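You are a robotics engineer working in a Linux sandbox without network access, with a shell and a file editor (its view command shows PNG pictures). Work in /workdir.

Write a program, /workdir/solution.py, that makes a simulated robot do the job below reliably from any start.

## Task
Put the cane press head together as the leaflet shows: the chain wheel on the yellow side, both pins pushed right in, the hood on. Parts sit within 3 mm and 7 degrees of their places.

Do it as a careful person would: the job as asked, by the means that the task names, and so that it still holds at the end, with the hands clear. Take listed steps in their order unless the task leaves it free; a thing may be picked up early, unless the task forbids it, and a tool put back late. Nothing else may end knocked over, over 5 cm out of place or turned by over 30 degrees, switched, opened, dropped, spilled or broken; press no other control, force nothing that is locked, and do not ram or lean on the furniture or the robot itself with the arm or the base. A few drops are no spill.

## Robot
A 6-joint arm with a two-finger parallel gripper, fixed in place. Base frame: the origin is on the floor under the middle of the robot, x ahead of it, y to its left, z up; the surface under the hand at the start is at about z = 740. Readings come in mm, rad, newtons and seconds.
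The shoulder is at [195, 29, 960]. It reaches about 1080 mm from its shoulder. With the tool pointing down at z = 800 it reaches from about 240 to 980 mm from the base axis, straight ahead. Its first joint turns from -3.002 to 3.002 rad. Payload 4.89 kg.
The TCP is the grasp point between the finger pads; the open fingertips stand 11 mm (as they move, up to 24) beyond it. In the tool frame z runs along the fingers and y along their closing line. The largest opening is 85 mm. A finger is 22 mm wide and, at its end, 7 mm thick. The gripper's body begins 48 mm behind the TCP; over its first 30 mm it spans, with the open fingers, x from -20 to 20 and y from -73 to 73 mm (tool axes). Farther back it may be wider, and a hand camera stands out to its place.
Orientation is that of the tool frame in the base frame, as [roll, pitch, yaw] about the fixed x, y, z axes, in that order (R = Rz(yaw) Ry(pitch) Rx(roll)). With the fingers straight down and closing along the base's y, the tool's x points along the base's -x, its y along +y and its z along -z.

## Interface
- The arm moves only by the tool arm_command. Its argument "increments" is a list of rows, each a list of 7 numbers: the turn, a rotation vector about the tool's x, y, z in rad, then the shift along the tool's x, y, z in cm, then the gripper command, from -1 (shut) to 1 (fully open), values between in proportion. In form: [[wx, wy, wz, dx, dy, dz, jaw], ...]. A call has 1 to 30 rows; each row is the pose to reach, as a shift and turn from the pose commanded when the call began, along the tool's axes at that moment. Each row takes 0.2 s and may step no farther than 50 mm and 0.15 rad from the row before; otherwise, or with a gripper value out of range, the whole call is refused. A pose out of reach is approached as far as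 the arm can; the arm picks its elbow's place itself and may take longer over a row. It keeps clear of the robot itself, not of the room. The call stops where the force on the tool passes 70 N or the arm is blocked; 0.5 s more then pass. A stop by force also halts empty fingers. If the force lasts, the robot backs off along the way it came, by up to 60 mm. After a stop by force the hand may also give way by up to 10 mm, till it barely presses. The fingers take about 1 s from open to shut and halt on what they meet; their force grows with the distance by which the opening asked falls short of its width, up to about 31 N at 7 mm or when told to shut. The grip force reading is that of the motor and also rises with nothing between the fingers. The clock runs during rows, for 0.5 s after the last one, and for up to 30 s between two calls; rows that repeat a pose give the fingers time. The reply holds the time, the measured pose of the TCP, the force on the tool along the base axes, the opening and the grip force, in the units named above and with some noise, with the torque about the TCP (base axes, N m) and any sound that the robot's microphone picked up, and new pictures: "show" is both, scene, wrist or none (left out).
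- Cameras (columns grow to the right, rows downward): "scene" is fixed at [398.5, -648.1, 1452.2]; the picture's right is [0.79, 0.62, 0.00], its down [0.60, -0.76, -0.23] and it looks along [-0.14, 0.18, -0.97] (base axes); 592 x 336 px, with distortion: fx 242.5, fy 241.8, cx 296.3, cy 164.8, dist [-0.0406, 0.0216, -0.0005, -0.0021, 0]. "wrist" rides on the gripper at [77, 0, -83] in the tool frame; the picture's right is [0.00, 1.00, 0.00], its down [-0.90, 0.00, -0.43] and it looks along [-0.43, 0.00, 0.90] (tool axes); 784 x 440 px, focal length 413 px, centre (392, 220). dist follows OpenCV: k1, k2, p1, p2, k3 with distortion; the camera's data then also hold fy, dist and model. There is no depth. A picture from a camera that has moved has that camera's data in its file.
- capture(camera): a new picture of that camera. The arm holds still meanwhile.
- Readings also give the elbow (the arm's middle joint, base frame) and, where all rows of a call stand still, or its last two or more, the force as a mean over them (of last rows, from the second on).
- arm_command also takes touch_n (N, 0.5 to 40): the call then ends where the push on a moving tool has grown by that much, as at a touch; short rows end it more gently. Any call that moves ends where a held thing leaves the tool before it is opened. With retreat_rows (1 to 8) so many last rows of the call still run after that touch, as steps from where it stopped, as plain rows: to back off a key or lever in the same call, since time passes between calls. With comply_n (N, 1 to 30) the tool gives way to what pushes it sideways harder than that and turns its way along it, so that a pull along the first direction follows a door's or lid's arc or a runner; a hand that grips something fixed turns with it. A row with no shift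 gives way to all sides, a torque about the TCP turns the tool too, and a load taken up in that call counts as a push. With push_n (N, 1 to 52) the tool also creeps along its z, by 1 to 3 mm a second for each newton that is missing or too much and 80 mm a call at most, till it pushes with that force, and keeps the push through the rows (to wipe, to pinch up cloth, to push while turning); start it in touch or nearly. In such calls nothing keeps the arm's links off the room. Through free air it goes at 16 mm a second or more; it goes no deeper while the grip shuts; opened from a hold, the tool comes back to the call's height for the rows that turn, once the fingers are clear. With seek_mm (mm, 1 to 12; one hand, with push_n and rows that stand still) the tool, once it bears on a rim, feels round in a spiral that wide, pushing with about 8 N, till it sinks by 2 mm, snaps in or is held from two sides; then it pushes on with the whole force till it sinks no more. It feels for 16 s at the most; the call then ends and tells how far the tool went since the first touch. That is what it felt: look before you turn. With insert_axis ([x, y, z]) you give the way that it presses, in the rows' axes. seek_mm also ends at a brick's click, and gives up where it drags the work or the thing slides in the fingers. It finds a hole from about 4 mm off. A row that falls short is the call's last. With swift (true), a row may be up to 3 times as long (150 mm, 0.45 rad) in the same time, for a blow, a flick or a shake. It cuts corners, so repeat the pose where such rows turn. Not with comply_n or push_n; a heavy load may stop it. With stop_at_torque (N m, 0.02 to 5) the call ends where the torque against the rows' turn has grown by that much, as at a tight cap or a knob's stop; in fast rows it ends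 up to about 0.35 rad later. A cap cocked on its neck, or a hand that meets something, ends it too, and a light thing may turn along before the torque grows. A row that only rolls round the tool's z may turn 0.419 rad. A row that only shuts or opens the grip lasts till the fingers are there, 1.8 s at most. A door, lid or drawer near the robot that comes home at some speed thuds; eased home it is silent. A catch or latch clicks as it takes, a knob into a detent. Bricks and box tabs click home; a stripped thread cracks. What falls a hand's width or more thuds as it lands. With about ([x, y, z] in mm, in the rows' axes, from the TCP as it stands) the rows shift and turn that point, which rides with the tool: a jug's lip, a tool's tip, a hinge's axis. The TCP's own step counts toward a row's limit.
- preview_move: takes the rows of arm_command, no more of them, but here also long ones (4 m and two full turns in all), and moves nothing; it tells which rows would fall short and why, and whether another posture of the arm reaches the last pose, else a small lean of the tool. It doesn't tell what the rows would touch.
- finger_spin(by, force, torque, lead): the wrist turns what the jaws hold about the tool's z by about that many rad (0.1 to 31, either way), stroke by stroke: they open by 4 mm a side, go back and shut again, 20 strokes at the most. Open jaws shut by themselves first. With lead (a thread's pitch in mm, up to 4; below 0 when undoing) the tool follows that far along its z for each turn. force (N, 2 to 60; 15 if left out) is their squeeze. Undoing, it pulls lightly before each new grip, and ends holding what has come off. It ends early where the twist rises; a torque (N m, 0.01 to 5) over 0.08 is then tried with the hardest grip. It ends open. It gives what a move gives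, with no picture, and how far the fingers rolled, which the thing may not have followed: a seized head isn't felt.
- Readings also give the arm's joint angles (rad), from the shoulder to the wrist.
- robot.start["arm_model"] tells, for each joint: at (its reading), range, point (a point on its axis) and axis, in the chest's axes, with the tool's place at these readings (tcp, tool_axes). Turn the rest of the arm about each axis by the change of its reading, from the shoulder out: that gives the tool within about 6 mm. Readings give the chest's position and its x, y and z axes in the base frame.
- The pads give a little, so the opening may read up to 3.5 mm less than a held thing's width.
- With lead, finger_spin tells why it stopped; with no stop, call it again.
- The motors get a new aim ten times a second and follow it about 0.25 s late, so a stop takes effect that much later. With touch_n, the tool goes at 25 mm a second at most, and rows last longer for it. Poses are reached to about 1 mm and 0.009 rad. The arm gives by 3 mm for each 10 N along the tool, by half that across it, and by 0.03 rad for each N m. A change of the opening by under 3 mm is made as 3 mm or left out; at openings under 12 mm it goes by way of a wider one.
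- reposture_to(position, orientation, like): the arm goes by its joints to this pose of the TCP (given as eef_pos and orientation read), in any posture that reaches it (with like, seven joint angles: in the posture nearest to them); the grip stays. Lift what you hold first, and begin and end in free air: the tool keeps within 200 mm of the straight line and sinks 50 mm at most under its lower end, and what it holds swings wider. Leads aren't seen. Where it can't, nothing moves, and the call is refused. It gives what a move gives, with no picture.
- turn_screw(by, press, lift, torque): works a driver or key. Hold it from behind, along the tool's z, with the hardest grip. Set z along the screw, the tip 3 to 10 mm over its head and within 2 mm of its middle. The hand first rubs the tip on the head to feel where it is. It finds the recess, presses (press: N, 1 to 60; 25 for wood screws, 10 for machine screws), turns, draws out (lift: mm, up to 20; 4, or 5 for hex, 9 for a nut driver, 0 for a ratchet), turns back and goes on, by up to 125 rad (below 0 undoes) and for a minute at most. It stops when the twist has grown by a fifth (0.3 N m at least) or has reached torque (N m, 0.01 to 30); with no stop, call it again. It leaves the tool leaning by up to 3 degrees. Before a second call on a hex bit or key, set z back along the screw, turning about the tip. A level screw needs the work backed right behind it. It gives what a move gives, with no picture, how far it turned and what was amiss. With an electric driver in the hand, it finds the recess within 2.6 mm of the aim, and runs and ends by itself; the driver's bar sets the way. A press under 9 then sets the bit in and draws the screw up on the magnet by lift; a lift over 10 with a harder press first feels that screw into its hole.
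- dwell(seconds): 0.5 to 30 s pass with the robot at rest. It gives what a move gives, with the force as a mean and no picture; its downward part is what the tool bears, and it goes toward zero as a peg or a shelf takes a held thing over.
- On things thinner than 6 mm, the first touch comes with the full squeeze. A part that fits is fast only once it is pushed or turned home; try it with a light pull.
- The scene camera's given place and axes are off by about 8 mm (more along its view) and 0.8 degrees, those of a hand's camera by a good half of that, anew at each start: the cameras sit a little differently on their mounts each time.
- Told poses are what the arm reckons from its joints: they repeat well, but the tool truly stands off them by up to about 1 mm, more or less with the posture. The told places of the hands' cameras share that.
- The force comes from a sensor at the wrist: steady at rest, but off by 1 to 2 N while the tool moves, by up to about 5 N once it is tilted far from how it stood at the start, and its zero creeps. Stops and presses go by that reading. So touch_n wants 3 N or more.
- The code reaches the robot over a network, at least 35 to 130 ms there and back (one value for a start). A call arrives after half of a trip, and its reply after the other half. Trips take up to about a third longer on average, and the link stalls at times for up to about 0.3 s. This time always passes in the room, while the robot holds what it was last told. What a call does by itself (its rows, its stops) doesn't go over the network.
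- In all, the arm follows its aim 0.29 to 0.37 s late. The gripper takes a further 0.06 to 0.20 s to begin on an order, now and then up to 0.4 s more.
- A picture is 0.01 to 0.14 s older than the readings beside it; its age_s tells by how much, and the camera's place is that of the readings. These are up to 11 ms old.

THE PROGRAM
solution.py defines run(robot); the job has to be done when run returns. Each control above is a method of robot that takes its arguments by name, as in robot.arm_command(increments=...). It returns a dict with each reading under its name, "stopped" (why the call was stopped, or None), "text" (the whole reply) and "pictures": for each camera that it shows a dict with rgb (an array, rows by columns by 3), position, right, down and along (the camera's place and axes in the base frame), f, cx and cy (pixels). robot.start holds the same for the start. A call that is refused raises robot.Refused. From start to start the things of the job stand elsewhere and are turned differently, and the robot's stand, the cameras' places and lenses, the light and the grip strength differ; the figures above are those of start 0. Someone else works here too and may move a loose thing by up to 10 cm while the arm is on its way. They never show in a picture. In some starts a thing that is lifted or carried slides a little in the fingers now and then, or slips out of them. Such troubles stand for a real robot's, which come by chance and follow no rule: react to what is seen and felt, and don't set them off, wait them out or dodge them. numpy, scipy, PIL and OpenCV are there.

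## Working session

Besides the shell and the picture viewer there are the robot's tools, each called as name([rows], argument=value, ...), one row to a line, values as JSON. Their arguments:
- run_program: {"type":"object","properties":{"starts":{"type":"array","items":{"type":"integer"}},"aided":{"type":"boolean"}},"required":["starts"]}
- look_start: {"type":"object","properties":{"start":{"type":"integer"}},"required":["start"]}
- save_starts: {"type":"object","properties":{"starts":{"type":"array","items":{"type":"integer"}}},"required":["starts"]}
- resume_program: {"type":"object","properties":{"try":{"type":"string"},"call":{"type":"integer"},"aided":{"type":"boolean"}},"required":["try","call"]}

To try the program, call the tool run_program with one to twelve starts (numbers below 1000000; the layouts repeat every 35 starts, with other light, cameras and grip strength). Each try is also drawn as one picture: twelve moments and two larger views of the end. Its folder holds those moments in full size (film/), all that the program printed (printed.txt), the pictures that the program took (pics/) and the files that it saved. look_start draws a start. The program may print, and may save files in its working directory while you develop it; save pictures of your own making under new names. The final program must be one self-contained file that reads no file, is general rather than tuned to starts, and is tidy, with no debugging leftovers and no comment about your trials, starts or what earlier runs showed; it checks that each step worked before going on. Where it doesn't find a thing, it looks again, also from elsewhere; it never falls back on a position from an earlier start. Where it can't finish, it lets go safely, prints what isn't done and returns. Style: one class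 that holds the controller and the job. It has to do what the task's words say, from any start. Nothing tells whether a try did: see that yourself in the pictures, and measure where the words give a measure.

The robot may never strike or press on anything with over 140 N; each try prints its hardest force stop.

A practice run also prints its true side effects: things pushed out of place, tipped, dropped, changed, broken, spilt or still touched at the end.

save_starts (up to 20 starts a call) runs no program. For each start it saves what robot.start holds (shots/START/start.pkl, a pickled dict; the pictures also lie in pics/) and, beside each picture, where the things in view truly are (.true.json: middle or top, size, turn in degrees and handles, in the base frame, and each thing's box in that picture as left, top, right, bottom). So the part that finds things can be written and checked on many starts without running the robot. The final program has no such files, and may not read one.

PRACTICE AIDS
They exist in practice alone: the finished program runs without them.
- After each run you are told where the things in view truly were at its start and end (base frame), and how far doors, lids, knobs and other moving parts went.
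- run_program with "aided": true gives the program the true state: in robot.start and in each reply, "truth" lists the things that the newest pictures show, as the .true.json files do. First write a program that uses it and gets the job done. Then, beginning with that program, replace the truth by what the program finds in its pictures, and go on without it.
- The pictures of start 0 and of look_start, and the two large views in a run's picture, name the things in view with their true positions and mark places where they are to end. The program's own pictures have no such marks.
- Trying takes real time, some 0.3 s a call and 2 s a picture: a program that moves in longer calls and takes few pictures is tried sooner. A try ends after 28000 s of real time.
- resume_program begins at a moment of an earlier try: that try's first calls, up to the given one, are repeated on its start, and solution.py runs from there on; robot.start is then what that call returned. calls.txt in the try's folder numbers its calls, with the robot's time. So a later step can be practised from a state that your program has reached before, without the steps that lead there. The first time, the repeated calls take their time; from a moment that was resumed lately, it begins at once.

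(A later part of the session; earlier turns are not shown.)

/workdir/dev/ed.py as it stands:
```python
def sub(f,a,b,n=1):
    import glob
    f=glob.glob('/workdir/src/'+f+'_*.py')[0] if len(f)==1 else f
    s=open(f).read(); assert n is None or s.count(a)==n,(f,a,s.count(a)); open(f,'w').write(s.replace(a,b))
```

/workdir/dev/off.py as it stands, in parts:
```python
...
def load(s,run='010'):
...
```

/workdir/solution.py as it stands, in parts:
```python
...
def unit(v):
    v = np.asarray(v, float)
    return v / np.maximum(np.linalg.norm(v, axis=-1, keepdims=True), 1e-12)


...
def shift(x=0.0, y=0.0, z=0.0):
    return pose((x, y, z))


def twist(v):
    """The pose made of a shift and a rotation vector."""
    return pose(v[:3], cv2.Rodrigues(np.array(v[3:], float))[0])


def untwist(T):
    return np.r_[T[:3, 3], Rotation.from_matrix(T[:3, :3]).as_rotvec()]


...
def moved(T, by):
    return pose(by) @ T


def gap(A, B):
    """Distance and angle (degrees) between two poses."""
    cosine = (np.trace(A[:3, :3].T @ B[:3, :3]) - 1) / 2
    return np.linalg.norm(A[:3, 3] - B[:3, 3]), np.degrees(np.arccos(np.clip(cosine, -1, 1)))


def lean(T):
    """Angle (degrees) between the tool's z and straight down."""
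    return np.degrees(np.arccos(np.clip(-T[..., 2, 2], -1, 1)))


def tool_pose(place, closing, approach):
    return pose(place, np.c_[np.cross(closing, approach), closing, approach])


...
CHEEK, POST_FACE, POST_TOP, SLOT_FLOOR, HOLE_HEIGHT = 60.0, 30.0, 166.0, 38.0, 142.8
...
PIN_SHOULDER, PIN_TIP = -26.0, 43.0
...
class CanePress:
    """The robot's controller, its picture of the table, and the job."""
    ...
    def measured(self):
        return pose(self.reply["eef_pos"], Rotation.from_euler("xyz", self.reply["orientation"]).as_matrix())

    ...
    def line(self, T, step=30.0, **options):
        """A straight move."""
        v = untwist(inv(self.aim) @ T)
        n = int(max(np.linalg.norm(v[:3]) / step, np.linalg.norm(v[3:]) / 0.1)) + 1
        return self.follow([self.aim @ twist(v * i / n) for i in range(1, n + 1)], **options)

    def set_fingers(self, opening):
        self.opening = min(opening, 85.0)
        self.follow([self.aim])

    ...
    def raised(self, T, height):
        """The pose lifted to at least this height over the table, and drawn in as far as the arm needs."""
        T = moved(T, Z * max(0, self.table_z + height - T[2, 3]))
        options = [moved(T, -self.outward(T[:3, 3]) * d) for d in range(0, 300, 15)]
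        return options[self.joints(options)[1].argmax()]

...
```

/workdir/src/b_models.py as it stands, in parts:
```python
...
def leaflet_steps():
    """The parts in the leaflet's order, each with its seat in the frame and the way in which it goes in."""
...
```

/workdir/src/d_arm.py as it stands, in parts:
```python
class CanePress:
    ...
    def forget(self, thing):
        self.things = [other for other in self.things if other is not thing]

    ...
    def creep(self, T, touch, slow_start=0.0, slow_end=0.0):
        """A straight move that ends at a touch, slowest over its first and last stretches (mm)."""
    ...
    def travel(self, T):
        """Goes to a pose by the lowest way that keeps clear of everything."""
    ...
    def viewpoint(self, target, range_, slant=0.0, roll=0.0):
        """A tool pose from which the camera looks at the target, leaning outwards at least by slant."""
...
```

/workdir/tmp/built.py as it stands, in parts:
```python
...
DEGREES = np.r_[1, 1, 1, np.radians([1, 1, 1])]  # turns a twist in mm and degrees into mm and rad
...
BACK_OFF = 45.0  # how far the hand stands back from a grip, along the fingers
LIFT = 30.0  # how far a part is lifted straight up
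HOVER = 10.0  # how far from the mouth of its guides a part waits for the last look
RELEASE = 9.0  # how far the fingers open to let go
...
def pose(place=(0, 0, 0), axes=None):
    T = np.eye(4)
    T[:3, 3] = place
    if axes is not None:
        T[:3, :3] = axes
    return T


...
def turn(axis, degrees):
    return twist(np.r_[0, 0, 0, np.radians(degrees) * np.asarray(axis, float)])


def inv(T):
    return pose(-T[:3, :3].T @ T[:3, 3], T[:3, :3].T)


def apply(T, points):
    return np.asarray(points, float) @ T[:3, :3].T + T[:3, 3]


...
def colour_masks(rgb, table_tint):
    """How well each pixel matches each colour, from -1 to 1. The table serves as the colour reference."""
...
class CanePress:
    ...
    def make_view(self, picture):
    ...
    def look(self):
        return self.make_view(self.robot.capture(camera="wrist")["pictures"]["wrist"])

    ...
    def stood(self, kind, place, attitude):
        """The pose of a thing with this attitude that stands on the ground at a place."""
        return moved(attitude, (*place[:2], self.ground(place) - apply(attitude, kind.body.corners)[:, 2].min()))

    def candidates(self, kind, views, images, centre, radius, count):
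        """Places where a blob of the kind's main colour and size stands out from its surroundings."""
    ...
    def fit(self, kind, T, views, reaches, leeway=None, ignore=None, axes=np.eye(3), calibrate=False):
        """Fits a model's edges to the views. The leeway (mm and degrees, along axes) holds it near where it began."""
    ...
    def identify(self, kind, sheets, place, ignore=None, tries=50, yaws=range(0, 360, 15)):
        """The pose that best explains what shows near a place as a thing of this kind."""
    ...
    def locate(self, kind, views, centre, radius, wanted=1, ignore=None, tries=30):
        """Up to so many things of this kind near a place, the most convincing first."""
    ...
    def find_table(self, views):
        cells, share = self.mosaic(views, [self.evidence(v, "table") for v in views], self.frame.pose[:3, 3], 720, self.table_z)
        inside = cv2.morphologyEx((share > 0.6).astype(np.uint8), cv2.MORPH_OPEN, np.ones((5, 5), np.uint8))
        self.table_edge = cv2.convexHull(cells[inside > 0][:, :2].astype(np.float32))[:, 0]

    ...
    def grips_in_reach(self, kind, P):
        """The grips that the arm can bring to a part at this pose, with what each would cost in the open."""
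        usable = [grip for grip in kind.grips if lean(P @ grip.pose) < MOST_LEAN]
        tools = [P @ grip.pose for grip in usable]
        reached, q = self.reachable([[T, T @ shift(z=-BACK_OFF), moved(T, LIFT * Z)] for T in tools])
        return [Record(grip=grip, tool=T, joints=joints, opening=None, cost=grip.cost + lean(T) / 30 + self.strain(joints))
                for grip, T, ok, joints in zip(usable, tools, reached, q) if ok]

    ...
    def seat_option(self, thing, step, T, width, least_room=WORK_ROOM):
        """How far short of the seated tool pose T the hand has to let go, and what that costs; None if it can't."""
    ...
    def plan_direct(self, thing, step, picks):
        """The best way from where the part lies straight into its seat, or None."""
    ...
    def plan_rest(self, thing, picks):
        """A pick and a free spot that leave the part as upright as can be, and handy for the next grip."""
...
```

```bash
cd /workdir; ls runs/010_start3/pics | head -5; cat runs/010_start3/pics/002_wrist.json 2>/dev/null | head -c 600; echo; python - <<'E'
import pickle
d=pickle.load(open('/workdir/runs/010_start3/log.pkl','rb'))
print(d['log'][3]['truth'][0]); print({k:v for k,v in d['log'][3]['pic'].items() if k!='rgb'})
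E
df -h /workdir | tail -1; du -sh runs
```

```text
000_scene.json
000_scene.png
000_wrist.json
000_wrist.png
002_wrist.json
{"position": [619.6, 28.3, 1318.4], "right": [-0.0504, 0.9987, 0.0024], "down": [0.9629, 0.0479, 0.2656], "along": [0.2651, 0.0157, -0.9641], "f": 413.1, "cx": 392.0, "cy": 220.0, "age_s": 0.045}
{'name': 'cane press frame', 'centre': [830.0, -370.0, 823.0], 'size': [200.0, 124.0, 166.0], 'yaw': -90.0, 'tilt': 0, 'foot_top_z': [740.0, 906.0]}
{'position': array([ 729.7, -469.2, 1119.1]), 'right': array([-0.7015,  0.7127, -0.0009]), 'down': array([0.6428, 0.6332, 0.431 ]), 'along': array([ 0.3078,  0.3017, -0.9023]), 'f': 413.1, 'cx': 392.0, 'cy': 220.0, 'age_s': 0.018}
/dev/vda        252G  2.2G   80G   3% /
503M	runs
```

```bash
cd /workdir; export OMP_NUM_THREADS=1 OPENBLAS_NUM_THREADS=1; cat > src/g_stock.py <<'E'

    # ---------------------------------------------------------------------------------- taking stock

    def look_at(self, target, range_, slant=0.0, roll=0.0):
        """A list with one view of the target; an empty one if the camera can't be brought there."""
        T = self.viewpoint(target, range_, slant, roll)
        if T is None:
            return []
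        self.travel(T)
        return [self.look()]

    def frame_guesses(self):
        """Where to look for the frame: where it was, wherever the first pictures show green, then all round."""
        places = [self.frame.pose[:3, 3]] if self.frame else []
        for picture in () if self.frame else self.robot.start["pictures"].values():
            view = self.make_view(picture)
            green = view.masks["green"]
            places += self.candidates(self.kinds["frame"], [view], [(green, np.ones_like(green))], 500 * X, 800, 2)
        places += [apply(turn(Z, bearing), (780, 0, 0)) for bearing in (-60, -25, 10, 45, 80, -95)]
        return [np.r_[place[:2], self.table_z] for place in places if 400 < np.linalg.norm(place[:2]) < 1150]

    def balance_colours(self, views):
        """Takes the table's tint in these views as the colour reference."""
        log = np.log(np.vstack([view.smooth[::4, ::4].reshape(-1, 3) for view in views]) + 4)
        u, v = log[:, 0] - log[:, 1], log[:, 2] - log[:, 1]
        table = (v - u > 0.2) & (v > -0.05) & (log[:, 1] > 4.2)
        if table.mean() > 0.05:
            self.table_tint = np.median(u[table]), np.median(v[table])
        for view in views:
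            view.masks = colour_masks(view.rgb, self.table_tint)

    def set_frame(self, T):
        """Notes where the frame stands, with the parts that sit in it."""
        if self.frame is None:
            self.frame = Record(kind=self.kinds["frame"], pose=T, step=None)
            self.things.append(self.frame)
        change = T @ inv(self.frame.pose)
        for thing in self.things:
            if thing is self.frame or thing.step:
                thing.pose = change @ thing.pose

    def calibrate(self, T, views, reaches):
        """Fits the frame, the table's height and the camera's mount together. Returns whether the fit holds."""
        before = self.mount_error
        found = self.fit(self.kinds["frame"], T, views, reaches, (30, 30, 10, 0.01, 0.01, 10), self.frame, calibrate=True)
        if found.support < FRAME_SUPPORT:
            self.mount_error = before
            return False
        self.set_frame(found.pose)
        self.table_z = found.pose[2, 3]
        return True

    def find_frame(self):
        """Finds the frame and measures it from all sides. Returns the views."""
        kind, guesses = self.kinds["frame"], self.frame_guesses()
        known, self.things = self.things, [thing for thing in self.things if thing.kind.name == "leaflet"]
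        for guess in guesses:
            views = self.look_at(guess, 440, -10)
            found = self.locate(kind, views, guess, 280) if views else []
            if found:
                middle, self.things = found[0].pose[:3, 3], self.things + found
                views = [view for range_, slant, roll in ((330, 0, 75), (310, 35, 0), (290, -15, 0), (330, 0, -75))
                         for view in self.look_at(middle + 80 * Z, range_, slant, roll)]
                self.forget(found[0])
                self.balance_colours(views)
                ...
E
cat > /dev/null
```

```text
(no output)
```

```bash
cd /workdir; export OMP_NUM_THREADS=1 OPENBLAS_NUM_THREADS=1; python - <<'E'
s=open('src/g_stock.py').read()
s=s[:s.index("    def find_frame(self):")]
s+='''    def sight_frame(self, views, place, radius):
        known, self.things = self.things, []
        found = self.locate(self.kinds["frame"], views, place, radius)
        self.things = known
        if found:
            self.set_frame(found[0].pose)
        return bool(found)

    def find_frame(self):
        """Finds the frame and measures it from several sides. Returns the views."""
        for guess in self.frame_guesses():
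            views = self.look_at(guess, 440, -10)
            self.balance_colours(views)
            if self.sight_frame(views, guess, 280):
                middle = self.frame.pose[:3, 3] + 80 * Z
                views = [view for how in FRAME_VIEWS for view in self.look_at(middle, *how)]
                self.balance_colours(views)
                if self.sight_frame(views, middle, 100) and self.calibrate(views, (12, 8, 6, 4, 3, 2, 2, 1.5, 1.5)):
                    return views
        raise RuntimeError("the frame can't be found")

    def find_leaflet(self, views, places):
        """The leaflet stands behind the frame and faces the same way."""
        kind, F = self.kinds["leaflet"], self.frame.pose
        sheets, yaws = self.sheets(kind, views), np.degrees(np.arctan2(F[1, 0], F[0, 0])) + np.arange(-45, 46, 15)
        fits = [self.identify(kind, sheets, place, yaws=yaws) for place in places + list(apply(F, [(-80, 270, 0), (80, 270, 0)]))]
        return sorted(filter(None, fits), key=lambda found: -found.merit)[:1]

    def note(self, thing, T):
        """Notes where a loose part lies; a round one that is held up off the ground lies on a stand."""
        if thing.kind.spins:
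            across = unit(np.cross(Z, T[:3, 0]))
            T = tool_pose(T[:3, 3], across, np.cross(T[:3, 0], across))
            stands = [other for other in self.things if other.kind is thing.kind.stand and gap(other.pose, T)[0] < 30]
            for stand in stands:
                self.forget(stand)
            if T[2, 3] - self.stood(thing.kind, T[:3, 3], pose(axes=T[:3, :3]))[2, 3] > 4:
                self.things.append(Record(kind=thing.kind.stand, pose=T, step=None))
        thing.pose = T

    def survey(self):
        """Finds the frame, the parts that aren't in it yet, and what stands round them."""
        views = self.find_frame()
        dx, dy, roll = SURVEY_SHIFTS[self.surveys % len(SURVEY_SHIFTS)]
        self.surveys += 1
        for x, y in SURVEY_PLACES:
            views += self.look_at(apply(self.frame.pose, (x + dx, y + dy, 0)), 400, -10, roll)
        if not self.calibrate(views, (3, 2, 2, 1.5, 1.5)):
            raise RuntimeError("the frame has been moved")
        leaflets = [thing.pose[:3, 3] for thing in self.things if thing.kind.name == "leaflet"]
        self.things = [thing for thing in self.things if thing is self.frame or thing.step or thing.kind.name == "stand"]
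        self.table_edge = None
        self.find_table(views)
        self.things += self.find_leaflet(views, leaflets)
        for name, kind in self.kinds.items():
            wanted = 2 if name == "board" else sum(step.name == name and not step.done for step in self.steps)
            for found in self.locate(kind, views, self.frame.pose[:3, 3], 600, wanted) if wanted else ():
                self.note(found, found.pose)
                self.things.append(found)

    def inspect(self, thing):
        """Measures a loose part from close by."""
        kind, place, views, found = thing.kind, thing.pose[:3, 3], [], None
        for slant, roll in ((0, 55), (0, -55), (25, 0), (-20, 0)):
            views += self.look_at(place, 170 + 0.6 * kind.size, slant, roll)
            if len(views) > 1:
                found = self.identify(kind, self.sheets(kind, views, thing), place, thing)
                if found and found.merit > CONVINCING:
                    break
        if not found or found.merit < DOUBTFUL:
            self.forget(thing)
            raise RuntimeError(f"the {kind.name} isn't where it was")
        self.note(thing, found.pose)
'''
s=s.replace('''    def calibrate(self, T, views, reaches):''','''    def calibrate(self, views, reaches):''').replace('''        found = self.fit(self.kinds["frame"], T, views, reaches, (30, 30, 10, 0.01, 0.01, 10), self.frame, calibrate=True)''','''        found = self.fit(self.frame.kind, self.frame.pose, views, reaches, (30, 30, 10, 0.01, 0.01, 10), self.frame, calibrate=True)''')
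s=s.replace('''        log = np.log(np.vstack([view.smooth[::4, ::4].reshape(-1, 3) for view in views]) + 4)''','''        log = np.log(np.vstack([np.zeros(3)] + [view.smooth[::4, ::4].reshape(-1, 3) for view in views]) + 4)''')
open('src/g_stock.py','w').write(s)
E
cat > src/h_job.py <<'E'

    # -------------------------------------------------------------------------------------- handling

    def force(self):
        return np.array(self.reply["force"], float)

    def pick(self, thing, pick):
        """Takes a part with the planned grip, after a last look, and lifts it."""
        kind, grip = thing.kind, pick.grip
        self.opening = pick.opening
        self.travel(pick.tool @ shift(z=-BACK_OFF))
        seen = self.fit(kind, thing.pose, [self.look()], (8, 5, 3, 2, 1.5), (3, 3, 0.15, 0.2, 0.2, 3), thing)
        if seen.support < STILL_THERE or gap(seen.pose, thing.pose)[0] > 4:
            raise RuntimeError(f"the {kind.name} has been moved")
        thing.pose = seen.pose
        T = thing.pose @ grip.pose
        self.way_out = T @ shift(z=-BACK_OFF)
        self.line(self.way_out)
        if not self.creep(T, TOUCH, slow_end=4):
            raise RuntimeError(f"something is in the way of the {kind.name}")
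        self.set_fingers(0)
        if not -5 < self.reply["opening"] - grip.width < 2.5:
            self.set_fingers(pick.opening)
            raise RuntimeError(f"the grip on the {kind.name} failed")
        thing.in_hand, thing.width, thing.home = inv(grip.pose), grip.width, thing.pose
        self.held, self.way_out = thing, moved(T, LIFT * Z)
        self.leave()

    def leave(self):
        """Comes out of a tight place the way that was noted on going in."""
        if self.way_out is not None:
            self.line(self.way_out, 15)
            self.way_out = None

    def let_go(self):
        thing, self.held = self.held, None
        self.set_fingers(max(thing.width + RELEASE, 13))

    def measure_grip(self, view):
        """Measures how the part sits in the fingers: it may have slid, or turned about the closing line."""
        thing, tool = self.held, self.measured()
        leeway, best = (1.5, 0.1, 1.5, 0.3, 3, 0.3), None
        for slide in SLIDES:
            start = tool @ twist(slide * DEGREES) @ thing.in_hand
            found = self.fit(thing.kind, start, [view], (9, 6, 4, 3, 2, 1.5), leeway, thing, tool[:3, :3])
            if best is None or found.support > best.support + 0.05:
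                best = found
            if best.support > WELL_SEEN:
                break
        if best.support > STILL_THERE:
            thing.pose, thing.in_hand = best.pose, inv(tool) @ best.pose

    def put_down(self, P):
        """Sets the held part down at a pose, by touch."""
        thing = self.held
        T = P @ inv(thing.in_hand)
        self.travel(moved(T, LIFT * Z))
        self.way_out = self.aim
        self.creep(moved(T, -5 * Z), TOUCH, slow_end=12)
        self.let_go()
        self.way_out = self.aim @ shift(z=-BACK_OFF)
        self.leave()

    def fetch(self, thing, step):
        """Takes a part in a grip with which it can go in, turning it over on the way if need be. Returns its seat."""
        for moves in range(5):
            self.inspect(thing)
            picks = self.grips_in_reach(thing.kind, thing.pose)
            plan = self.plan_direct(thing, step, picks)
            easy = plan and (plan.cost - plan.short / 25 < 4 or moves > 1)
            detour = None if easy else self.plan_rest(thing, picks)
            if not (plan or detour):
                break
            self.pick(thing, (detour or plan).pick)
            if not detour:
                return plan.seat
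            self.put_down(detour.rest)
        return None

    def track_frame(self, view):
        """Measures the frame again from close by. Returns whether it still stands where it did."""
        found = self.fit(self.frame.kind, self.frame.pose, [view], (9, 6, 4, 3, 2, 1.5), (5, 5, 0.3, 0.01, 0.01, 2), self.frame)
        if found.support > FRAME_SUPPORT:
            self.set_frame(found.pose)
        return found.support > FRAME_SUPPORT

    def feed(self, goal, out, home):
        """Brings the held part along its guides, giving way where it rubs. With home it goes on till it bears."""
        rest, aside, touch = self.force(), np.zeros(3), TOUCH * (1.3 if out[2] > 0.5 else 2)
        for attempt in range(5):
            self.creep(moved(goal, aside - out * 4 * home), touch, slow_start=18 * (attempt == 0), slow_end=10 * home)
            left = (self.measured() - goal)[:3, 3] @ out
            push = self.force() - rest
            sideways = push - out * (push @ out)
            if left < 2.5 or np.linalg.norm(sideways) < 2.5:
                return left < 2.5
            aside += unit(sideways) * min(1.2, 0.2 * np.linalg.norm(sideways))
            self.line(moved(goal, aside + out * (left + 3)))
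        return False

    def insert(self, step, seat):
        """Puts the held part into its seat and lets go."""
        thing = self.held
        run_in = self.run_in(thing.kind, step)

        def tool(back, aside=(0, 0, 0)):
            return self.frame.pose @ pose(aside - step.way * back) @ seat @ inv(thing.in_hand)

        for across, further in ASIDES:
            aside = across * X + further * np.cross(step.way, X)
            self.travel(tool(run_in + HOVER))
            view = self.look()
            if not self.track_frame(view):
                self.find_frame()
                continue
            self.measure_grip(view)
            option = self.seat_option(thing, step, tool(0), thing.width, 0.5)
            if not option:
                break
            self.line(tool(run_in, aside))
            self.way_out = tool(run_in + HOVER, aside)
            arrived = self.feed(tool(option.short, aside), -self.frame.pose[:3, :3] @ step.way, not option.short)
            self.way_out = moved(self.aim, self.frame.pose[:3, :3] @ step.way * ((self.way_out - self.aim)[:3, 3] @ self.frame.pose[:3, :3] @ step.way))
            if arrived:
                self.let_go()
                self.forget(thing)
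            self.leave()
            if arrived:
                return
        raise RuntimeError(f"the {step.name} doesn't go in")

    # ------------------------------------------------------------------------------------------- job

    def view_seat(self, step):
        """Looks at a step's seat from both sides. Returns the part's pose in the seat's axes, or None."""
        kind, P = self.kinds[step.name], self.frame.pose @ step.seat
        views = self.look_at(P[:3, 3], 270, 12, 50) + self.look_at(P[:3, 3], 270, 12, -50)
        self.track_frame(views[0])
        P = self.frame.pose @ step.seat
        found = self.fit(kind, P, views, (6, 4, 3, 2, 1.5), (2, 2, 3, 3, 3, 3))
        return inv(P) @ found.pose

    def do(self, step):
        parts = [thing for thing in self.things if thing.kind.name == step.name and not thing.step]
        for thing in parts:
            seat = self.fetch(thing, step)
            if seat is not None:
                self.insert(step, seat)
                self.view_seat(step)
                step.done = True
                self.things.append(Record(kind=thing.kind, pose=self.frame.pose @ step.seat, step=step))
                return
        raise RuntimeError(f"no {step.name} is to be had")

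    def back_off(self):
        """Gets clear after a setback, and puts back what the hand holds."""
        self.leave()
        if self.held:
            self.put_down(self.held.home)

    def assemble(self):
        for _ in range(MOST_SETBACKS):
            try:
                self.back_off()
                self.survey()
                for step in self.steps:
                    if not step.done:
                        self.do(step)
                break
            except RuntimeError as setback:
                print(f"Setback: {setback}.")
        self.travel(self.raised(self.aim, 330))
        for step in self.steps:
            if not step.done:
                print(f"Not done: {step.name}.")


def run(robot):
    CanePress(robot).assemble()
E
PYTHONPATH=dev python - <<'E'
from ed import sub
sub('a','FAINT, CONVINCING = 0.15, 0.4  # merits of a fit\n','''TOUCH = 6.0  # N
FAINT, DOUBTFUL, CONVINCING = 0.15, 0.25, 0.4  # merits of a fit
STILL_THERE, FRAME_SUPPORT, WELL_SEEN = 0.2, 0.3, 0.5  # shares of a model's edges that are found
FRAME_VIEWS = (330, 0, 75), (310, 35, 0), (290, -15, 0), (330, 0, -75)  # range, slant, roll
SURVEY_PLACES = (270, 110), (270, -120), (-20, -140), (-220, -120), (-400, -120), (-400, 110), (-220, 110), (-20, 110)
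SURVEY_SHIFTS = (0, 0, 0), (90, -50, 30), (-90, 50, -30)  # each new survey looks from elsewhere
SLIDES = [np.array([x, 0, z, 0, tilt, 0]) for x, z, tilt in ((0, 0, 0), (0, 5, 0), (4, 0, 0), (-4, 0, 0), (0, 0, 12), (0, 0, -12), (0, 10, 0))]
ASIDES = (0, 0), (0, 0), (0, 2), (0, -2), (2, 0), (-2, 0)
MOST_SETBACKS = 4
''')
sub('b','''        return [Record(name=name, seat=shift(z=height), way=-Z)]''','''        return [step(name, shift(z=height))]''')
sub('b','''[Record(name=name, seat=shift(x, 0, height), way=-Z) for x''','''[step(name, shift(x, 0, height)) for x''')
sub('b','''    pins = [Record(name="pin", seat=shift(x, -POST_FACE - PIN_SHOULDER, HOLE_HEIGHT) @ turn(Z, 90), way=Y)
            for x in (CHEEK, -CHEEK)]''','''    pins = [step("pin", shift(x, -POST_FACE - PIN_SHOULDER, HOLE_HEIGHT) @ turn(Z, 90), Y) for x in (CHEEK, -CHEEK)]''')
sub('b','''    def one(name, height):''','''    def step(name, seat, way=-Z):
        return Record(name=name, seat=seat, way=way, done=False)

    def one(name, height):''')
sub('d','''        self.held = None

    # ---''','''        self.held = None
        self.way_out = None
        self.steps = leaflet_steps()
        self.surveys = 0

    # ---''')
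E
cat > dev/trace.py <<'E'


# ======================================================================= development trace (not shipped)
import pickle as _pk, time as _tm
_L = open('trace.txt', 'w'); _EV = []; _S = Record(calls=0, depth=0, truth=None, quiet=0)
def _f(v, n=1): return '[' + ' '.join('%.*f' % (n, x) for x in np.ravel(v)) + ']'
def _tw(T): return _f(untwist(T) / DEGREES)
def _log(c, *a): print('%d %.0fs' % (_S.calls, c.reply['time']), ' ' * _S.depth, *a, file=_L, flush=True)
_NAMES = {'cane press frame': 'frame', 'juice pan': 'pan', 'locking pin': 'pin', 'roller hood': 'hood', 'cane press head leaflet': 'leaflet', 'cane bearing board': 'board', 'cane roller board': 'board'}
def _err(kind, T):
    L = [t for t in _S.truth or [] if _NAMES.get(t['name'], t['name']) == kind.name]
    if not L: return ''
    m = apply(T, (kind.body.low + kind.body.high) / 2); t = min(L, key=lambda t: np.linalg.norm(m - t['centre']))
    return 'err' + _f(m - t['centre'], 0) + ' tilt%s' % t['tilt']
def _snap(c, tag, views, **k):
    _EV.append(dict(tag=tag, call=_S.calls, views=[(v.n, v.fingers) for v in views], mount_error=c.mount_error, tint=c.table_tint, table_z=c.table_z, edge=c.table_edge,
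                    things=[(t.kind.name if t.kind.name != 'stand' else 'stand%d' % (t.kind is c.kinds['pin'].stand), t.pose, bool(t.step), t is c.held) for t in c.things], truth=_S.truth, tool=c.measured(), **k))
class _Robot:
    def __init__(s, r): s.r = r; s.start = r.start; s.Refused = r.Refused
    def __getattr__(s, name):
        def call(**k):
            out = getattr(s.r, name)(**k); _S.calls += 1
            if out.get('truth') and out.get('pictures'): _S.truth = out['truth']
            if out.get('stopped'): print(_S.calls, '      STOP', out['stopped'][:110], _f(out['force']), 'open', out['opening'], file=_L, flush=True)
            if 'sound' in out: print(_S.calls, '      SOUND', out['sound'], file=_L, flush=True)
            return out
        return call
def _wrap(name, before=None, after=None, quiet=False):
    old = getattr(CanePress, name)
    def new(c, *a, **k):
        if before and not _S.quiet: before(c, *a, **k)
        _S.depth += 1; _S.quiet += quiet
        try: r = old(c, *a, **k)
        except RuntimeError as e:
            if not getattr(e, 'seen', 0): _log(c, 'RAISE', e); e.seen = 1
            raise
        finally: _S.depth -= 1; _S.quiet -= quiet
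        if after and not _S.quiet: after(c, r, *a, **k)
        return r
    setattr(CanePress, name, new)
_mv = CanePress.make_view
def _make_view(c, p):
    v = _mv(c, p); v.n = _S.calls; return v
CanePress.make_view = _make_view
def _res(f): return '%s sup %.2f len %d' % (f.kind.name, f.support, f.length) + (' match %.2f merit %.2f' % (f.match, f.merit) if hasattr(f, 'merit') else '') + ' ' + _err(f.kind, f.pose)
def _at(c, T): return _f(apply(inv(c.frame.pose), T[:3, 3]), 0) + ' up' + _f(T[2, :3], 2) if c.frame else ''
def _fit(c, r, kind, T, views, *a, **k):
    _log(c, 'fit', _res(r), 'moved', _tw(inv(T) @ r.pose)); _snap(c, 'fit', views, kind=kind.name, start=T, pose=r.pose, support=r.support, where=_S.where)
_wrap('fit', after=_fit)
def _ident(c, r, kind, sheets, place, *a, **k):
    _log(c, 'identify', r and _res(r) + _at(c, r.pose)); _snap(c, 'identify', [s[0] for s in sheets], kind=kind.name, start=pose(place), pose=r and r.pose, where=_S.where)
_wrap('identify', after=_ident, quiet=True)
def _loc(c, r, kind, views, *a, **k):
    _log(c, 'locate', kind.name, ' | '.join('%.2f %s' % (f.merit, _at(c, f.pose)) for f in r)); _snap(c, 'locate', views, kind=kind.name, poses=[f.pose for f in r], where=_S.where)
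_wrap('locate', after=_loc, quiet=True)
_S.where = ''
def _where(n):
    def b(c, *a, **k): _S.where = n; _log(c, n, *[x.name for x in a if hasattr(x, 'way')], 'cpu %d' % _tm.process_time() if n in ('do', 'survey') else '')
    return b
for _n in 'survey find_frame calibrate inspect pick measure_grip track_frame put_down insert view_seat do back_off press_home'.split():
    if hasattr(CanePress, _n): _wrap(_n, before=_where(_n))
_wrap('plan_direct', after=lambda c, r, t, s, p: _log(c, 'direct', r and 'cost %.1f lean %d/%d short %d open %d w %d' % (r.cost, lean(r.pick.tool), lean(r.seat @ r.pick.grip.pose), r.short, r.pick.opening, r.pick.grip.width)))
_wrap('plan_rest', after=lambda c, r, t, p: _log(c, 'rest', r and 'cost %.1f lean %d/%d' % (r.pick.cost, lean(r.pick.tool), lean(r.rest @ r.pick.grip.pose)) + _at(c, r.rest)))
_wrap('creep', after=lambda c, r, T, *a, **k: _log(c, 'creep', r, 'left', _f(c.frame.pose[:3, :3].T @ (c.measured() - T)[:3, 3]), 'F', _f(c.frame.pose[:3, :3].T @ c.force())))
_wrap('set_fingers', after=lambda c, r, o: _log(c, 'fingers %.0f -> %.1f' % (o, c.reply['opening']), 'F', _f(c.force())))
_run = run
def run(robot):
    try: _run(_Robot(robot))
    finally:
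        print('cpu %d calls %d' % (_tm.process_time(), _S.calls)); _pk.dump(dict(start=robot.start, events=_EV), open('events.pkl', 'wb'))
E
cat > dev/build.sh <<'E'
#!/bin/sh
cd /workdir; cat src/*.py > solution.py; [ "$1" = final ] || cat dev/trace.py >> solution.py; python -m pyflakes solution.py 2>/dev/null; python -c "import ast;ast.parse(open('/workdir/solution.py').read())"
E
chmod +x dev/build.sh; dev/build.sh
cat > tmp/g1.py <<'E'
sys_path=__import__('sys').path.insert(0,'/workdir/dev')
from off import *
import json,glob
out=[]
for f in sorted(glob.glob('shots/*/start.pkl'),key=lambda f:int(f.split('/')[1])):
    d=pickle.load(open(f,'rb')); c=CanePress(Record(start=d)); s=int(f.split('/')[1])
    T=[t for k in (s,s%35) for g in glob.glob(f'shots/{k}/pics/*.true.json') for t in json.load(open(g))['things'] if t['name']=='cane press frame']
    G=c.frame_guesses()
    if T:
        dd=[np.linalg.norm((g-T[0]['centre'])[:2]) for g in G]; k=next((i for i,x in enumerate(dd) if x<200),-1); out.append(f'{s}:{k}/{len(G)-6}:{dd[k]:.0f}')
    else: out.append(f'{s}:?/{len(G)-6}')
print(' '.join(out))
E
python tmp/g1.py
```

```text
0:0/4:22 1:0/3:54 2:0/4:38 3:0/2:20 4:0/3:11 5:0/3:46 6:0/2:49 7:0/2:17 8:0/2:20 9:0/4:51 10:0/2:18 11:0/2:79 12:0/3:5 13:0/2:41 14:0/3:33 15:0/1:37 16:0/2:19 17:0/3:33 18:0/4:46 19:0/2:44 20:0/2:28 21:0/2:25 22:0/3:55 23:0/2:13 24:0/4:36 25:0/1:22 26:0/3:67 27:0/2:91 28:0/3:11 29:0/3:22 30:0/3:37 31:0/1:22 32:0/2:51 33:0/3:44 34:0/3:7 35:0/2:18 36:0/2:27 37:0/3:14 38:0/2:69 39:0/3:50 42:0/2:13 43:0/2:25 46:0/2:5 47:0/2:37 48:0/1:34 51:0/2:48 52:0/3:57 54:0/3:48 55:0/2:41 57:0/3:50 58:0/1:3 61:0/3:69 62:0/2:26 63:0/4:21 66:0/4:17 70:0/3:51 71:0/2:38 72:0/4:32 73:0/3:36 74:0/4:12 77:0/3:35 78:0/4:62 79:0/2:55 81:0/2:7 82:0/3:19 83:0/3:16 86:0/3:28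 87:0/4:44 89:0/2:9 90:0/3:42 92:0/3:52 93:0/2:25 97:0/2:22 98:0/4:33 103:0/2:11
```

run_program(starts=[0,4], aided=true)

```text
start 0: the program ran to its end; ended at 604 s after 274 calls; force stops 0; side effects: none; picture: runs/011_start0/film.png
truly, at the start (base frame, mm): cane press frame middle [388.0, -555.0, 823.0], turned -130.0 degrees; bronze bearing middle [217.0, -450.0, 751.0], turned -66.0 degrees; bronze bearing middle [499.0, -437.0, 761.0], turned -90.0 degrees; nylon bearing middle [583.0, -411.0, 771.0], turned 103.0 degrees; nylon bearing middle [305.0, -316.0, 761.0], turned -17.0 degrees; cap bearing middle [723.0, -261.0, 758.0], turned -161.0 degrees; cap bearing middle [643.0, -295.0, 768.0], turned 96.0 degrees; juice pan middle [511.0, -174.0, 760.0], turned -88.0 degrees; locking pin middle [460.0, -296.0, 769.0], turned -135.0 degrees; locking pin middle [418.0, -339.0, 769.0], turned -135.0 degrees; drive roller middle [142.0, -727.0, 778.0], turned -42.0 degrees; plain roller middle [208.0, -785.0, 778.0], turned -42.0 degrees; roller hood middle [114.0, -582.0, 769.0], turned 31.0 degrees; cane bearing board middle [530.0, -318.0, 755.0], turned -135.0 degrees
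truly, at the end (base frame, mm): cane press frame middle [388.0, -555.0, 823.0], turned -130.0 degrees; bronze bearing middle [427.0, -509.0, 789.0], turned -131.0 degrees; bronze bearing middle [349.0, -601.0, 789.0], turned -129.0 degrees; nylon bearing middle [427.0, -509.0, 821.0], turned 50.0 degrees; nylon bearing middle [350.0, -601.0, 821.0], turned -130.0 degrees; cap bearing middle [349.0, -601.0, 860.0], turned -130.0 degrees; cap bearing middle [426.0, -509.0, 860.0], turned 50.0 degrees; juice pan middle [387.0, -557.0, 763.0], turned 50.0 degrees; locking pin middle [423.0, -506.0, 882.0], turned -130.0 degrees; locking pin middle [346.0, -597.0, 882.0], turned -130.0 degrees; drive roller middle [386.0, -557.0, 799.0], turned -40.0 degrees; plain roller middle [389.0, -555.0, 841.0], turned 140.0 degrees; roller hood middle [387.0, -555.0, 917.0], turned 50.0 degrees; cane press head leaflet middle [537.0, -755.0, 873.0], turned -132.0 degrees; cane roller board middle [135.0, -718.0, 759.0], turned -132.0 degrees; cane bearing board middle [530.0, -318.0, 755.0], turned -135.0 degrees
cpu 45 calls 274

start 4: the program ran to its end; ended at 637 s after 303 calls; force stops 0; side effects: none; picture: runs/011_start4/film.png
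truly, at the start (base frame, mm): cane press frame middle [743.0, 211.0, 823.0], turned -56.0 degrees; bronze bearing middle [439.0, 255.0, 758.0], turned 171.0 degrees; bronze bearing middle [528.0, 154.0, 751.0], turned 85.0 degrees; nylon bearing middle [584.0, 532.0, 771.0], turned -82.0 degrees; nylon bearing middle [453.0, 531.0, 753.0], turned -155.0 degrees; cap bearing middle [391.0, 496.0, 758.0], turned -154.0 degrees; cap bearing middle [384.0, 334.0, 768.0], turned 145.0 degrees; juice pan middle [472.0, 396.0, 760.0], turned -137.0 degrees; locking pin middle [509.0, 319.0, 769.0], turned -45.0 degrees; locking pin middle [551.0, 276.0, 769.0], turned -45.0 degrees; drive roller middle [930.0, 3.0, 778.0], turned 44.0 degrees; plain roller middle [992.0, 66.0, 778.0], turned 44.0 degrees; roller hood middle [796.0, -69.0, 769.0], turned 144.0 degrees; cane bearing board middle [530.0, 389.0, 755.0], turned -45.0 degrees
truly, at the end (base frame, mm): cane press frame middle [743.0, 211.0, 823.0], turned -56.0 degrees; bronze bearing middle [776.0, 161.0, 789.0], turned 124.0 degrees; nylon bearing middle [710.0, 260.0, 821.0], turned -55.0 degrees; nylon bearing middle [777.0, 161.0, 821.0], turned 124.0 degrees; cap bearing middle [709.0, 260.0, 860.0], turned -56.0 degrees; cap bearing middle [777.0, 161.0, 860.0], turned 124.0 degrees; juice pan middle [742.0, 211.0, 763.0], turned 124.0 degrees; locking pin middle [705.0, 257.0, 882.0], turned -56.0 degrees; locking pin middle [636.0, 63.0, 747.0], turned -53.0 degrees; drive roller middle [744.0, 208.0, 799.0], turned 34.0 degrees; plain roller middle [743.0, 211.0, 841.0], turned 34.0 degrees; roller hood middle [751.0, 215.0, 920.0], turned 127.0 degrees; cane press head leaflet middle [931.0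, 433.0, 873.0], turned -57.0 degrees; cane roller board middle [919.0, -4.0, 759.0], turned -46.0 degrees; cane bearing board middle [530.0, 389.0, 755.0], turned -45.0 degrees
cpu 45 calls 303
```

```bash
cd /workdir; cut -c1-150 runs/011_start0/trace.txt | grep -v "^[0-9]* [0-9]*s *\(inspect\|pick\|insert\|calibrate\|track_frame\|measure_grip\|view_seat\)" | head -150
```

```text
0 0s  back_off 
0 0s  survey cpu 1
0 0s   find_frame 
2 4s    locate frame 0.29 
10 18s    locate frame 0.24 [2 -2 -1] up[-0.00 -0.00 1.00]
10 18s     fit frame sup 0.71 len 13424 err[0 -1 0] tilt0 moved [2.6 3.9 0.9 0.0 -0.0 -0.8]
26 40s    fit frame sup 0.66 len 24951 err[0 -1 1] tilt0 moved [-0.0 0.0 0.1 0.0 0.0 0.0]
26 40s   identify leaflet sup 0.61 len 3026 match 0.73 merit 0.49 err[1 -2 0] tilt0[58 244 0] up[-0.00 -0.00 1.00]
26 40s   identify leaflet sup 0.63 len 3670 match 0.72 merit 0.51 err[1 -3 0] tilt0[59 244 0] up[0.00 -0.00 1.00]
26 40s   locate board 0.57 [-274 -43 -1] up[-0.00 0.00 1.00] | 0.36 [287 -90 -1] up[0.00 0.00 1.00]
26 40s   locate hood 0.54 [197 -192 28] up[0.00 -0.00 1.00]
26 40s   locate drive roller 0.52 [287 -78 38] up[-0.00 0.40 0.91]
26 40s   locate plain roller 0.62 [291 10 38] up[0.00 -0.61 0.79]
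26 40s   locate pan 0.63 [-371 -150 19] up[-0.02 0.00 1.00]
26 40s   locate pin 0.46 [-188 -150 29] up[-0.01 0.18 0.98] | 0.45 [-247 -145 29] up[0.02 0.04 1.00]
26 40s   locate nylon bearing 0.70 [-130 -217 21] up[0.00 -0.00 1.00] | 0.65 [-235 57 31] up[0.00 0.00 -1.00]
26 40s   locate cap bearing 0.63 [-441 68 18] up[0.01 0.00 1.00] | 0.55 [-363 28 28] up[0.00 -0.00 1.00]
26 40s   locate bronze bearing 0.70 [-162 10 21] up[0.00 0.00 1.00] | 0.65 [30 -198 10] up[-0.00 0.01 1.00]
26 40s  do pan cpu 15
30 58s    identify pan sup 0.54 len 2566 match 0.83 merit 0.52 err[0 -1 -0] tilt0[-371 -150 19] up[0.00 0.01 1.00]
30 58s   direct cost 1.4 lean 0/0 short 0 open 72 w 56
32 64s    fit pan sup 0.51 len 1733 err[0 -2 -0] tilt0 moved [-0.3 0.4 -0.0 -0.0 -0.0 -0.2]
34 68s    creep True left [0.1 -0.7 -0.2] F [-0.4 -0.0 0.2]
35 71s    fingers 0 -> 56.0 F [0.0 0.3 0.4]
38 79s     fit frame sup 0.63 len 1954 err[0 -1 0] tilt0 moved [0.1 -0.0 -0.1 0.0 -0.0 0.0]
38 79s     fit pan sup 0.49 len 1452 err[1 1 -2] tilt1 moved [0.1 0.1 -1.0 -0.0 -0.8 -0.1]
38 79s     fit pan sup 0.53 len 1385 err[1 1 -3] tilt1 moved [-0.2 0.0 3.1 -0.0 1.4 -0.3]
38 79s     fit pan sup 0.29 len 1441 err[-0 -1 -1] tilt1 moved [-1.9 -0.0 -0.2 -0.0 0.3 0.1]
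38 79s     fit pan sup 0.17 len 1226 err[4 4 -1] tilt1 moved [-0.8 -0.0 -0.4 0.0 1.2 0.3]
38 79s     fit pan sup 0.23 len 1517 err[-0 -1 -2] tilt1 moved [-1.4 -0.0 1.2 -0.1 6.1 -0.1]
38 79s     fit pan sup 0.27 len 1161 err[4 4 2] tilt1 moved [-0.8 0.0 -0.1 -0.0 1.6 -0.0]
38 79s     fit pan sup 0.27 len 1467 err[1 1 -7] tilt1 moved [-0.5 -0.0 3.2 -0.1 -0.1 -0.0]
40       STOP stopped in row 30: the force on the tool changed by as much as was asked; the commanded pose now lies on the r [-0.7 0.7 0.0] open 56.0
40 90s    creep False left [-0.1 0.5 7.6] F [-0.1 -1.0 0.0]
43 94s     fit frame sup 0.67 len 1961 err[1 -1 0] tilt0 moved [-0.1 0.2 -0.0 0.0 0.0 -0.0]
43 94s     fit pan sup 0.49 len 1427 err[1 2 -2] tilt2 moved [-0.6 0.0 -0.9 -0.1 1.0 0.0]
43 94s     fit pan sup 0.51 len 1409 err[1 2 -2] tilt2 moved [-0.6 -0.0 3.8 -0.0 2.1 -0.2]
43 94s     fit pan sup 0.29 len 1454 err[-0 -1 -1] tilt2 moved [-1.9 0.0 -0.2 -0.0 -0.4 -0.1]
43 94s     fit pan sup 0.19 len 1334 err[4 4 -2] tilt2 moved [-0.3 0.0 -0.8 -0.0 0.3 0.2]
43 94s     fit pan sup 0.27 len 1893 err[-2 -3 -5] tilt2 moved [0.6 -0.0 -1.9 -0.1 -0.7 0.0]
43 94s     fit pan sup 0.27 len 1173 err[3 4 1] tilt2 moved [0.2 -0.0 -0.6 -0.0 -1.0 -0.0]
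43 94s     fit pan sup 0.29 len 1744 err[1 1 -13] tilt2 moved [0.4 -0.0 -2.0 -0.0 -6.6 -0.1]
46 107s    creep True left [0.3 -0.1 2.4] F [-0.5 -1.2 2.9]
47 109s    fingers 65 -> 65.3 F [0.2 0.6 0.4]
52 121s     fit frame sup 0.69 len 3674 err[0 -1 0] tilt0 moved [0.4 0.1 -0.3 0.0 -0.0 -0.1]
52 121s    fit pan sup 0.56 len 1513 err[1 1 1] tilt0 moved [0.1 0.1 1.9 -1.2 0.2 0.6]
52 121s  do bronze bearing cpu 18
56 131s    identify bronze bearing sup 0.61 len 1308 match 0.76 merit 0.56 err[1 -1 0] tilt0[-162 9 21] up[-0.01 0.00 1.00]
56 131s   direct cost 2.7 lean 0/0 short 55 open 41 w 25
58 134s    fit bronze bearing sup 0.54 len 731 err[1 -1 0] tilt0 moved [0.2 0.0 -0.0 -0.0 0.0 -0.0]
60 138s    creep True left [0.2 0.2 -0.0] F [-0.4 0.0 0.4]
61 139s    fingers 0 -> 25.6 F [0.5 0.6 0.4]
64 144s     fit frame sup 0.72 len 3850 err[0 -1 1] tilt0 moved [-0.4 -0.4 0.3 -0.0 0.0 0.2]
64 144s     fit bronze bearing sup 0.51 len 816 err[1 -2 -0] tilt0 moved [-0.1 -0.4 -0.7 -0.3 -0.0 0.2]
66 152s    creep True left [-0.1 -0.1 0.3] F [-0.4 0.0 -1.1]
67 154s    fingers 35 -> 35.2 F [0.3 0.3 0.6]
72 164s     fit frame sup 0.72 len 3332 err[1 -1 0] tilt0 moved [-0.1 0.2 -0.2 -0.0 -0.0 -0.0]
72 164s    fit bronze bearing sup 0.75 len 568 err[1 -1 0] tilt0 moved [0.3 -0.4 -0.3 -0.2 -0.0 1.1]
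72 164s  do bronze bearing cpu 20
76 173s    identify bronze bearing sup 0.73 len 1345 match 0.48 merit 0.56 err[1 -1 0] tilt0[30 -198 11] up[0.00 0.01 1.00]
76 173s   direct cost 2.7 lean 0/0 short 55 open 41 w 25
78 176s    fit bronze bearing sup 0.59 len 730 err[1 -1 0] tilt0 moved [0.4 -0.1 -0.0 -0.0 0.0 0.3]
80 181s    creep True left [0.1 0.4 -0.0] F [-0.5 -0.2 0.2]
81 182s    fingers 0 -> 25.6 F [0.4 0.7 0.1]
84 188s     fit frame sup 0.73 len 3811 err[0 -1 0] tilt0 moved [0.1 -0.2 0.1 -0.0 0.0 0.0]
84 188s     fit bronze bearing sup 0.50 len 815 err[1 -1 -0] tilt0 moved [-0.1 -1.1 -0.7 -0.9 0.0 0.2]
86 196s    creep True left [0.0 0.1 -0.4] F [-0.9 0.2 -0.6]
87 197s    fingers 35 -> 35.2 F [0.4 0.5 0.6]
92 207s     fit frame sup 0.64 len 2538 err[1 -1 0] tilt0 moved [0.4 0.6 -0.2 -0.0 -0.0 -0.1]
92 207s    fit bronze bearing sup 0.83 len 544 err[1 -1 -0] tilt0 moved [-0.3 -0.5 -0.4 0.1 -0.7 0.7]
92 207s  do drive roller cpu 22
96 218s    identify drive roller sup 0.65 len 1870 match 0.62 merit 0.50 err[0 -1 1] tilt90[287 -78 38] up[-0.00 0.36 0.93]
96 218s   direct cost 0.7 lean 0/0 short 0 open 56 w 40
98 222s    fit drive roller sup 0.63 len 1572 err[1 -1 1] tilt90 moved [0.1 0.3 0.0 -0.0 -0.1 -0.0]
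100 226s    creep True left [0.2 -0.3 0.2] F [-0.6 0.0 0.7]
101 228s    fingers 0 -> 39.7 F [0.0 0.7 0.6]
104 233s     fit frame sup 0.61 len 1622 err[1 -1 0] tilt0 moved [-0.6 -0.3 0.1 0.0 -0.0 0.1]
104 233s     fit drive roller sup 0.49 len 1442 err[-0 -0 0] tilt90 moved [-0.5 0.1 -0.2 0.0 -0.0 0.7]
104 233s     fit drive roller sup 0.35 len 1593 err[0 0 -4] tilt90 moved [-0.8 -0.0 0.3 -0.0 1.5 0.1]
104 233s     fit drive roller sup 0.35 len 1484 err[-2 -3 -2] tilt90 moved [-1.2 0.1 -2.3 -0.0 -1.7 0.6]
104 233s     fit drive roller sup 0.36 len 1801 err[3 3 -0] tilt90 moved [-0.9 0.1 -0.8 0.0 0.6 0.5]
104 233s     fit drive roller sup 0.22 len 1848 err[-0 -0 -1] tilt90 moved [-2.6 0.0 0.3 0.0 3.0 0.3]
104 233s     fit drive roller sup 0.25 len 1544 err[1 1 1] tilt90 moved [0.5 -0.0 -1.4 -0.0 -4.4 0.0]
104 233s     fit drive roller sup 0.35 len 1447 err[-0 -0 -7] tilt90 moved [-0.3 0.1 2.2 0.0 -1.0 0.0]
106       STOP stopped in row 30: the force on the tool changed by as much as was asked; the commanded pose now lies on the r [0.5 0.2 -5.0] open 39.2
106 244s    creep False left [-0.1 -0.4 4.0] F [-0.5 0.3 -5.0]
107 245s    fingers 49 -> 48.8 F [0.2 0.5 0.1]
112 258s     fit frame sup 0.75 len 3828 err[1 -1 0] tilt0 moved [0.1 -0.1 0.1 -0.0 0.0 -0.0]
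112 258s    fit drive roller sup 0.60 len 1346 err[1 -1 1] tilt90 moved [0.3 0.3 -0.1 -1.9 0.4 -0.4]
112 258s  do nylon bearing cpu 24
116 266s    identify nylon bearing sup 0.79 len 1465 match 0.71 merit 0.59 err[0 -1 1] tilt0[-130 -217 21] up[0.00 0.00 1.00]
116 266s   direct cost 1.1 lean 0/0 short 13 open 41 w 25
118 270s    fit nylon bearing sup 0.72 len 814 err[1 -1 1] tilt0 moved [0.2 -0.1 -0.0 0.0 0.0 -0.1]
120 275s    creep True left [0.1 -0.2 0.2] F [-0.4 -0.0 0.5]
121 276s    fingers 0 -> 25.6 F [-0.2 0.4 0.9]
124 283s     fit frame sup 0.75 len 3334 err[1 -1 0] tilt0 moved [-0.0 -0.0 -0.1 -0.0 0.0 0.0]
124 283s     fit nylon bearing sup 0.62 len 956 err[1 -0 0] tilt1 moved [0.2 1.5 -0.2 0.4 0.5 0.2]
126 292s    creep True left [-0.2 0.4 -0.3] F [-0.0 -0.1 0.2]
127 293s    fingers 35 -> 35.2 F [0.0 0.3 0.4]
132 302s     fit frame sup 0.77 len 2747 err[0 -1 0] tilt0 moved [0.0 -0.1 0.0 -0.0 0.0 -0.1]
132 302s    fit nylon bearing sup 0.78 len 623 err[1 -1 -0] tilt0 moved [-0.4 -0.5 -0.5 -0.1 -0.1 0.2]
132 302s  do nylon bearing cpu 26
136 311s    identify nylon bearing sup 0.71 len 1468 match 0.45 merit 0.49 err[0 -1 0] tilt0[-235 57 31] up[-0.00 0.01 1.00]
136 311s   direct cost 1.0 lean 0/0 short 13 open 41 w 25
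138 314s    fit nylon bearing sup 0.68 len 812 err[1 -2 0] tilt0 moved [-0.2 -0.4 -0.0 -0.0 -0.0 -0.1]
140 318s    creep True left [0.5 0.1 0.4] F [-0.1 -0.1 0.8]
141 319s    fingers 0 -> 25.6 F [0.3 0.2 0.6]
144 325s     fit frame sup 0.71 len 3181 err[1 -1 0] tilt0 moved [-0.1 0.0 0.1 -0.0 0.0 0.1]
144 325s     fit nylon bearing sup 0.66 len 962 err[1 -1 1] tilt1 moved [0.0 -1.0 -0.5 -1.1 -0.2 -0.0]
146 333s    creep True left [0.3 0.4 -0.1] F [-0.4 -0.0 0.3]
147 334s    fingers 35 -> 35.2 F [0.5 0.2 0.1]
152 344s     fit frame sup 0.59 len 2495 err[0 -2 0] tilt0 moved [1.0 0.6 -0.2 0.0 -0.0 -0.1]
152 344s    fit nylon bearing sup 0.77 len 612 err[1 -1 0] tilt0 moved [-1.3 0.2 -0.0 -0.0 -0.2 -0.5]
152 344s  do plain roller cpu 28
156 353s    identify plain roller sup 0.73 len 1481 match 0.84 merit 0.59 err[1 -1 0] tilt90[291 10 38] up[0.00 -0.39 0.92]
156 353s   direct cost 0.4 lean 0/0 short 0 open 56 w 40
158 357s    fit plain roller sup 0.63 len 1291 err[1 -1 0] tilt90 moved [-0.0 -0.3 0.0 0.0 0.1 -0.1]
160 361s    creep True left [0.5 0.3 0.4] F [-0.0 -0.1 0.4]
161 363s    fingers 0 -> 39.2 F [0.2 0.1 0.5]
165 372s     fit frame sup 0.69 len 1314 err[1 -1 0] tilt0 moved [-0.8 -0.4 0.1 0.0 0.0 0.1]
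165 372s     fit plain roller sup 0.43 len 1282 err[-1 -1 -1] tilt90 moved [1.1 0.1 -1.0 -0.0 0.6 -0.8]
165 372s     fit plain roller sup 0.38 len 1151 err[-1 -1 -5] tilt90 moved [1.5 -0.0 0.3 0.0 -2.5 0.1]
165 372s     fit plain roller sup 0.25 len 1180 err[2 3 -2] tilt90 moved [0.5 0.0 -1.5 -0.0 -0.5 -0.2]
165 372s     fit plain roller sup 0.24 len 1210 err[-3 -4 -1] tilt90 moved [1.0 0.0 -1.3 0.0 -1.1 -0.2]
165 372s     fit plain roller sup 0.27 len 1409 err[0 0 1] tilt90 moved [2.1 -0.0 1.0 0.0 -3.7 -0.1]
165 372s     fit plain roller sup 0.31 len 1135 err[-0 -0 0] tilt90 moved [-1.7 -0.0 0.2 0.0 5.1 0.1]
165 372s     fit plain roller sup 0.33 len 1195 err[-0 -1 -12] tilt90 moved [0.7 0.0 -2.3 -0.0 1.1 -0.3]
167       STOP stopped in row 27: the force on the tool changed by as much as was asked; the commanded pose now lies on the r [-0.3 0.1 -5.0] open 39.
167 382s    creep False left [-0.3 -0.3 3.1] F [0.1 -0.3 -5.0]
168 383s    fingers 49 -> 48.8 F [0.0 0.4 0.7]
173 391s     fit frame sup 0.73 len 3132 err[0 -1 0] tilt0 moved [0.1 -0.1 0.2 -0.0 -0.0 0.0]
173 391s    fit plain roller sup 0.64 len 1211 err[0 -1 1] tilt90 moved [-0.4 0.5 -0.4 1.0 0.0 0.1]
173 391s  do cap bearing cpu 31
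177 399s    identify cap bearing sup 0.76 len 1181 match 0.87 merit 0.60 err[1 -1 0] tilt0[-441 68 18] up[0.00 0.00 1.00]
177 399s   direct cost 0.8 lean 0/0 short 0 open 41 w 25
179 406s    fit cap bearing sup 0.69 len 649 err[1 -1 0] tilt0 moved [-0.2 -0.3 0.0 -0.0 0.0 -0.0]
181 410s    creep True left [0.1 -0.0 0.1] F [-0.1 0.3 0.4]
182 412s    fingers 0 -> 25.6 F [0.2 0.2 0.7]
185 418s     fit frame sup 0.79 len 3307 err[0 -1 0] tilt0 moved [0.1 -0.2 -0.1 -0.0 -0.0 -0.0]
185 418s     fit cap bearing sup 0.47 len 750 err[1 -2 -1] tilt0 moved [-0.3 -0.8 -1.7 0.1 -0.0 0.5]
185 418s     fit cap bearing sup 0.44 len 729 err[2 -2 -3] tilt0 moved [-0.2 -1.4 2.1 0.6 0.0 0.4]
185 418s     fit cap bearing sup 0.23 len 777 err[-2 1 -0] tilt0 moved [-0.0 -0.2 -0.5 1.9 -0.1 -0.1]
185 418s     fit cap bearing sup 0.30 len 779 err[2 -2 -1] tilt0 moved [-0.2 2.9 -0.8 3.2 -0.0 0.4]
185 418s     fit cap bearing sup 0.27 len 888 err[-4 3 0] tilt0 moved [-0.0 -0.0 -0.4 1.7 -0.0 0.0]
185 418s     fit cap bearing sup 0.25 len 684 err[4 -3 1] tilt0 moved [-0.0 2.8 0.7 3.1 -0.1 0.0]
185 418s     fit cap bearing sup 0.16 len 681 err[1 -2 -11] tilt0 moved [-0.2 -0.6 -1.5 1.8 -0.1 0.4]
187 426s    creep True left [-0.1 0.6 2.3] F [-0.3 1.7 5.9]
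188 428s    fingers 35 -> 35.2 F [-0.1 0.0 0.3]
193 437s     fit frame sup 0.73 len 2277 err[0 -1 0] tilt0 moved [-0.1 0.0 0.0 -0.0 -0.0 -0.0]
193 437s    fit cap bearing sup 0.67 len 594 err[0 -0 0] tilt0 moved [-0.1 -0.5 -0.2 0.4 0.1 -0.1]
```

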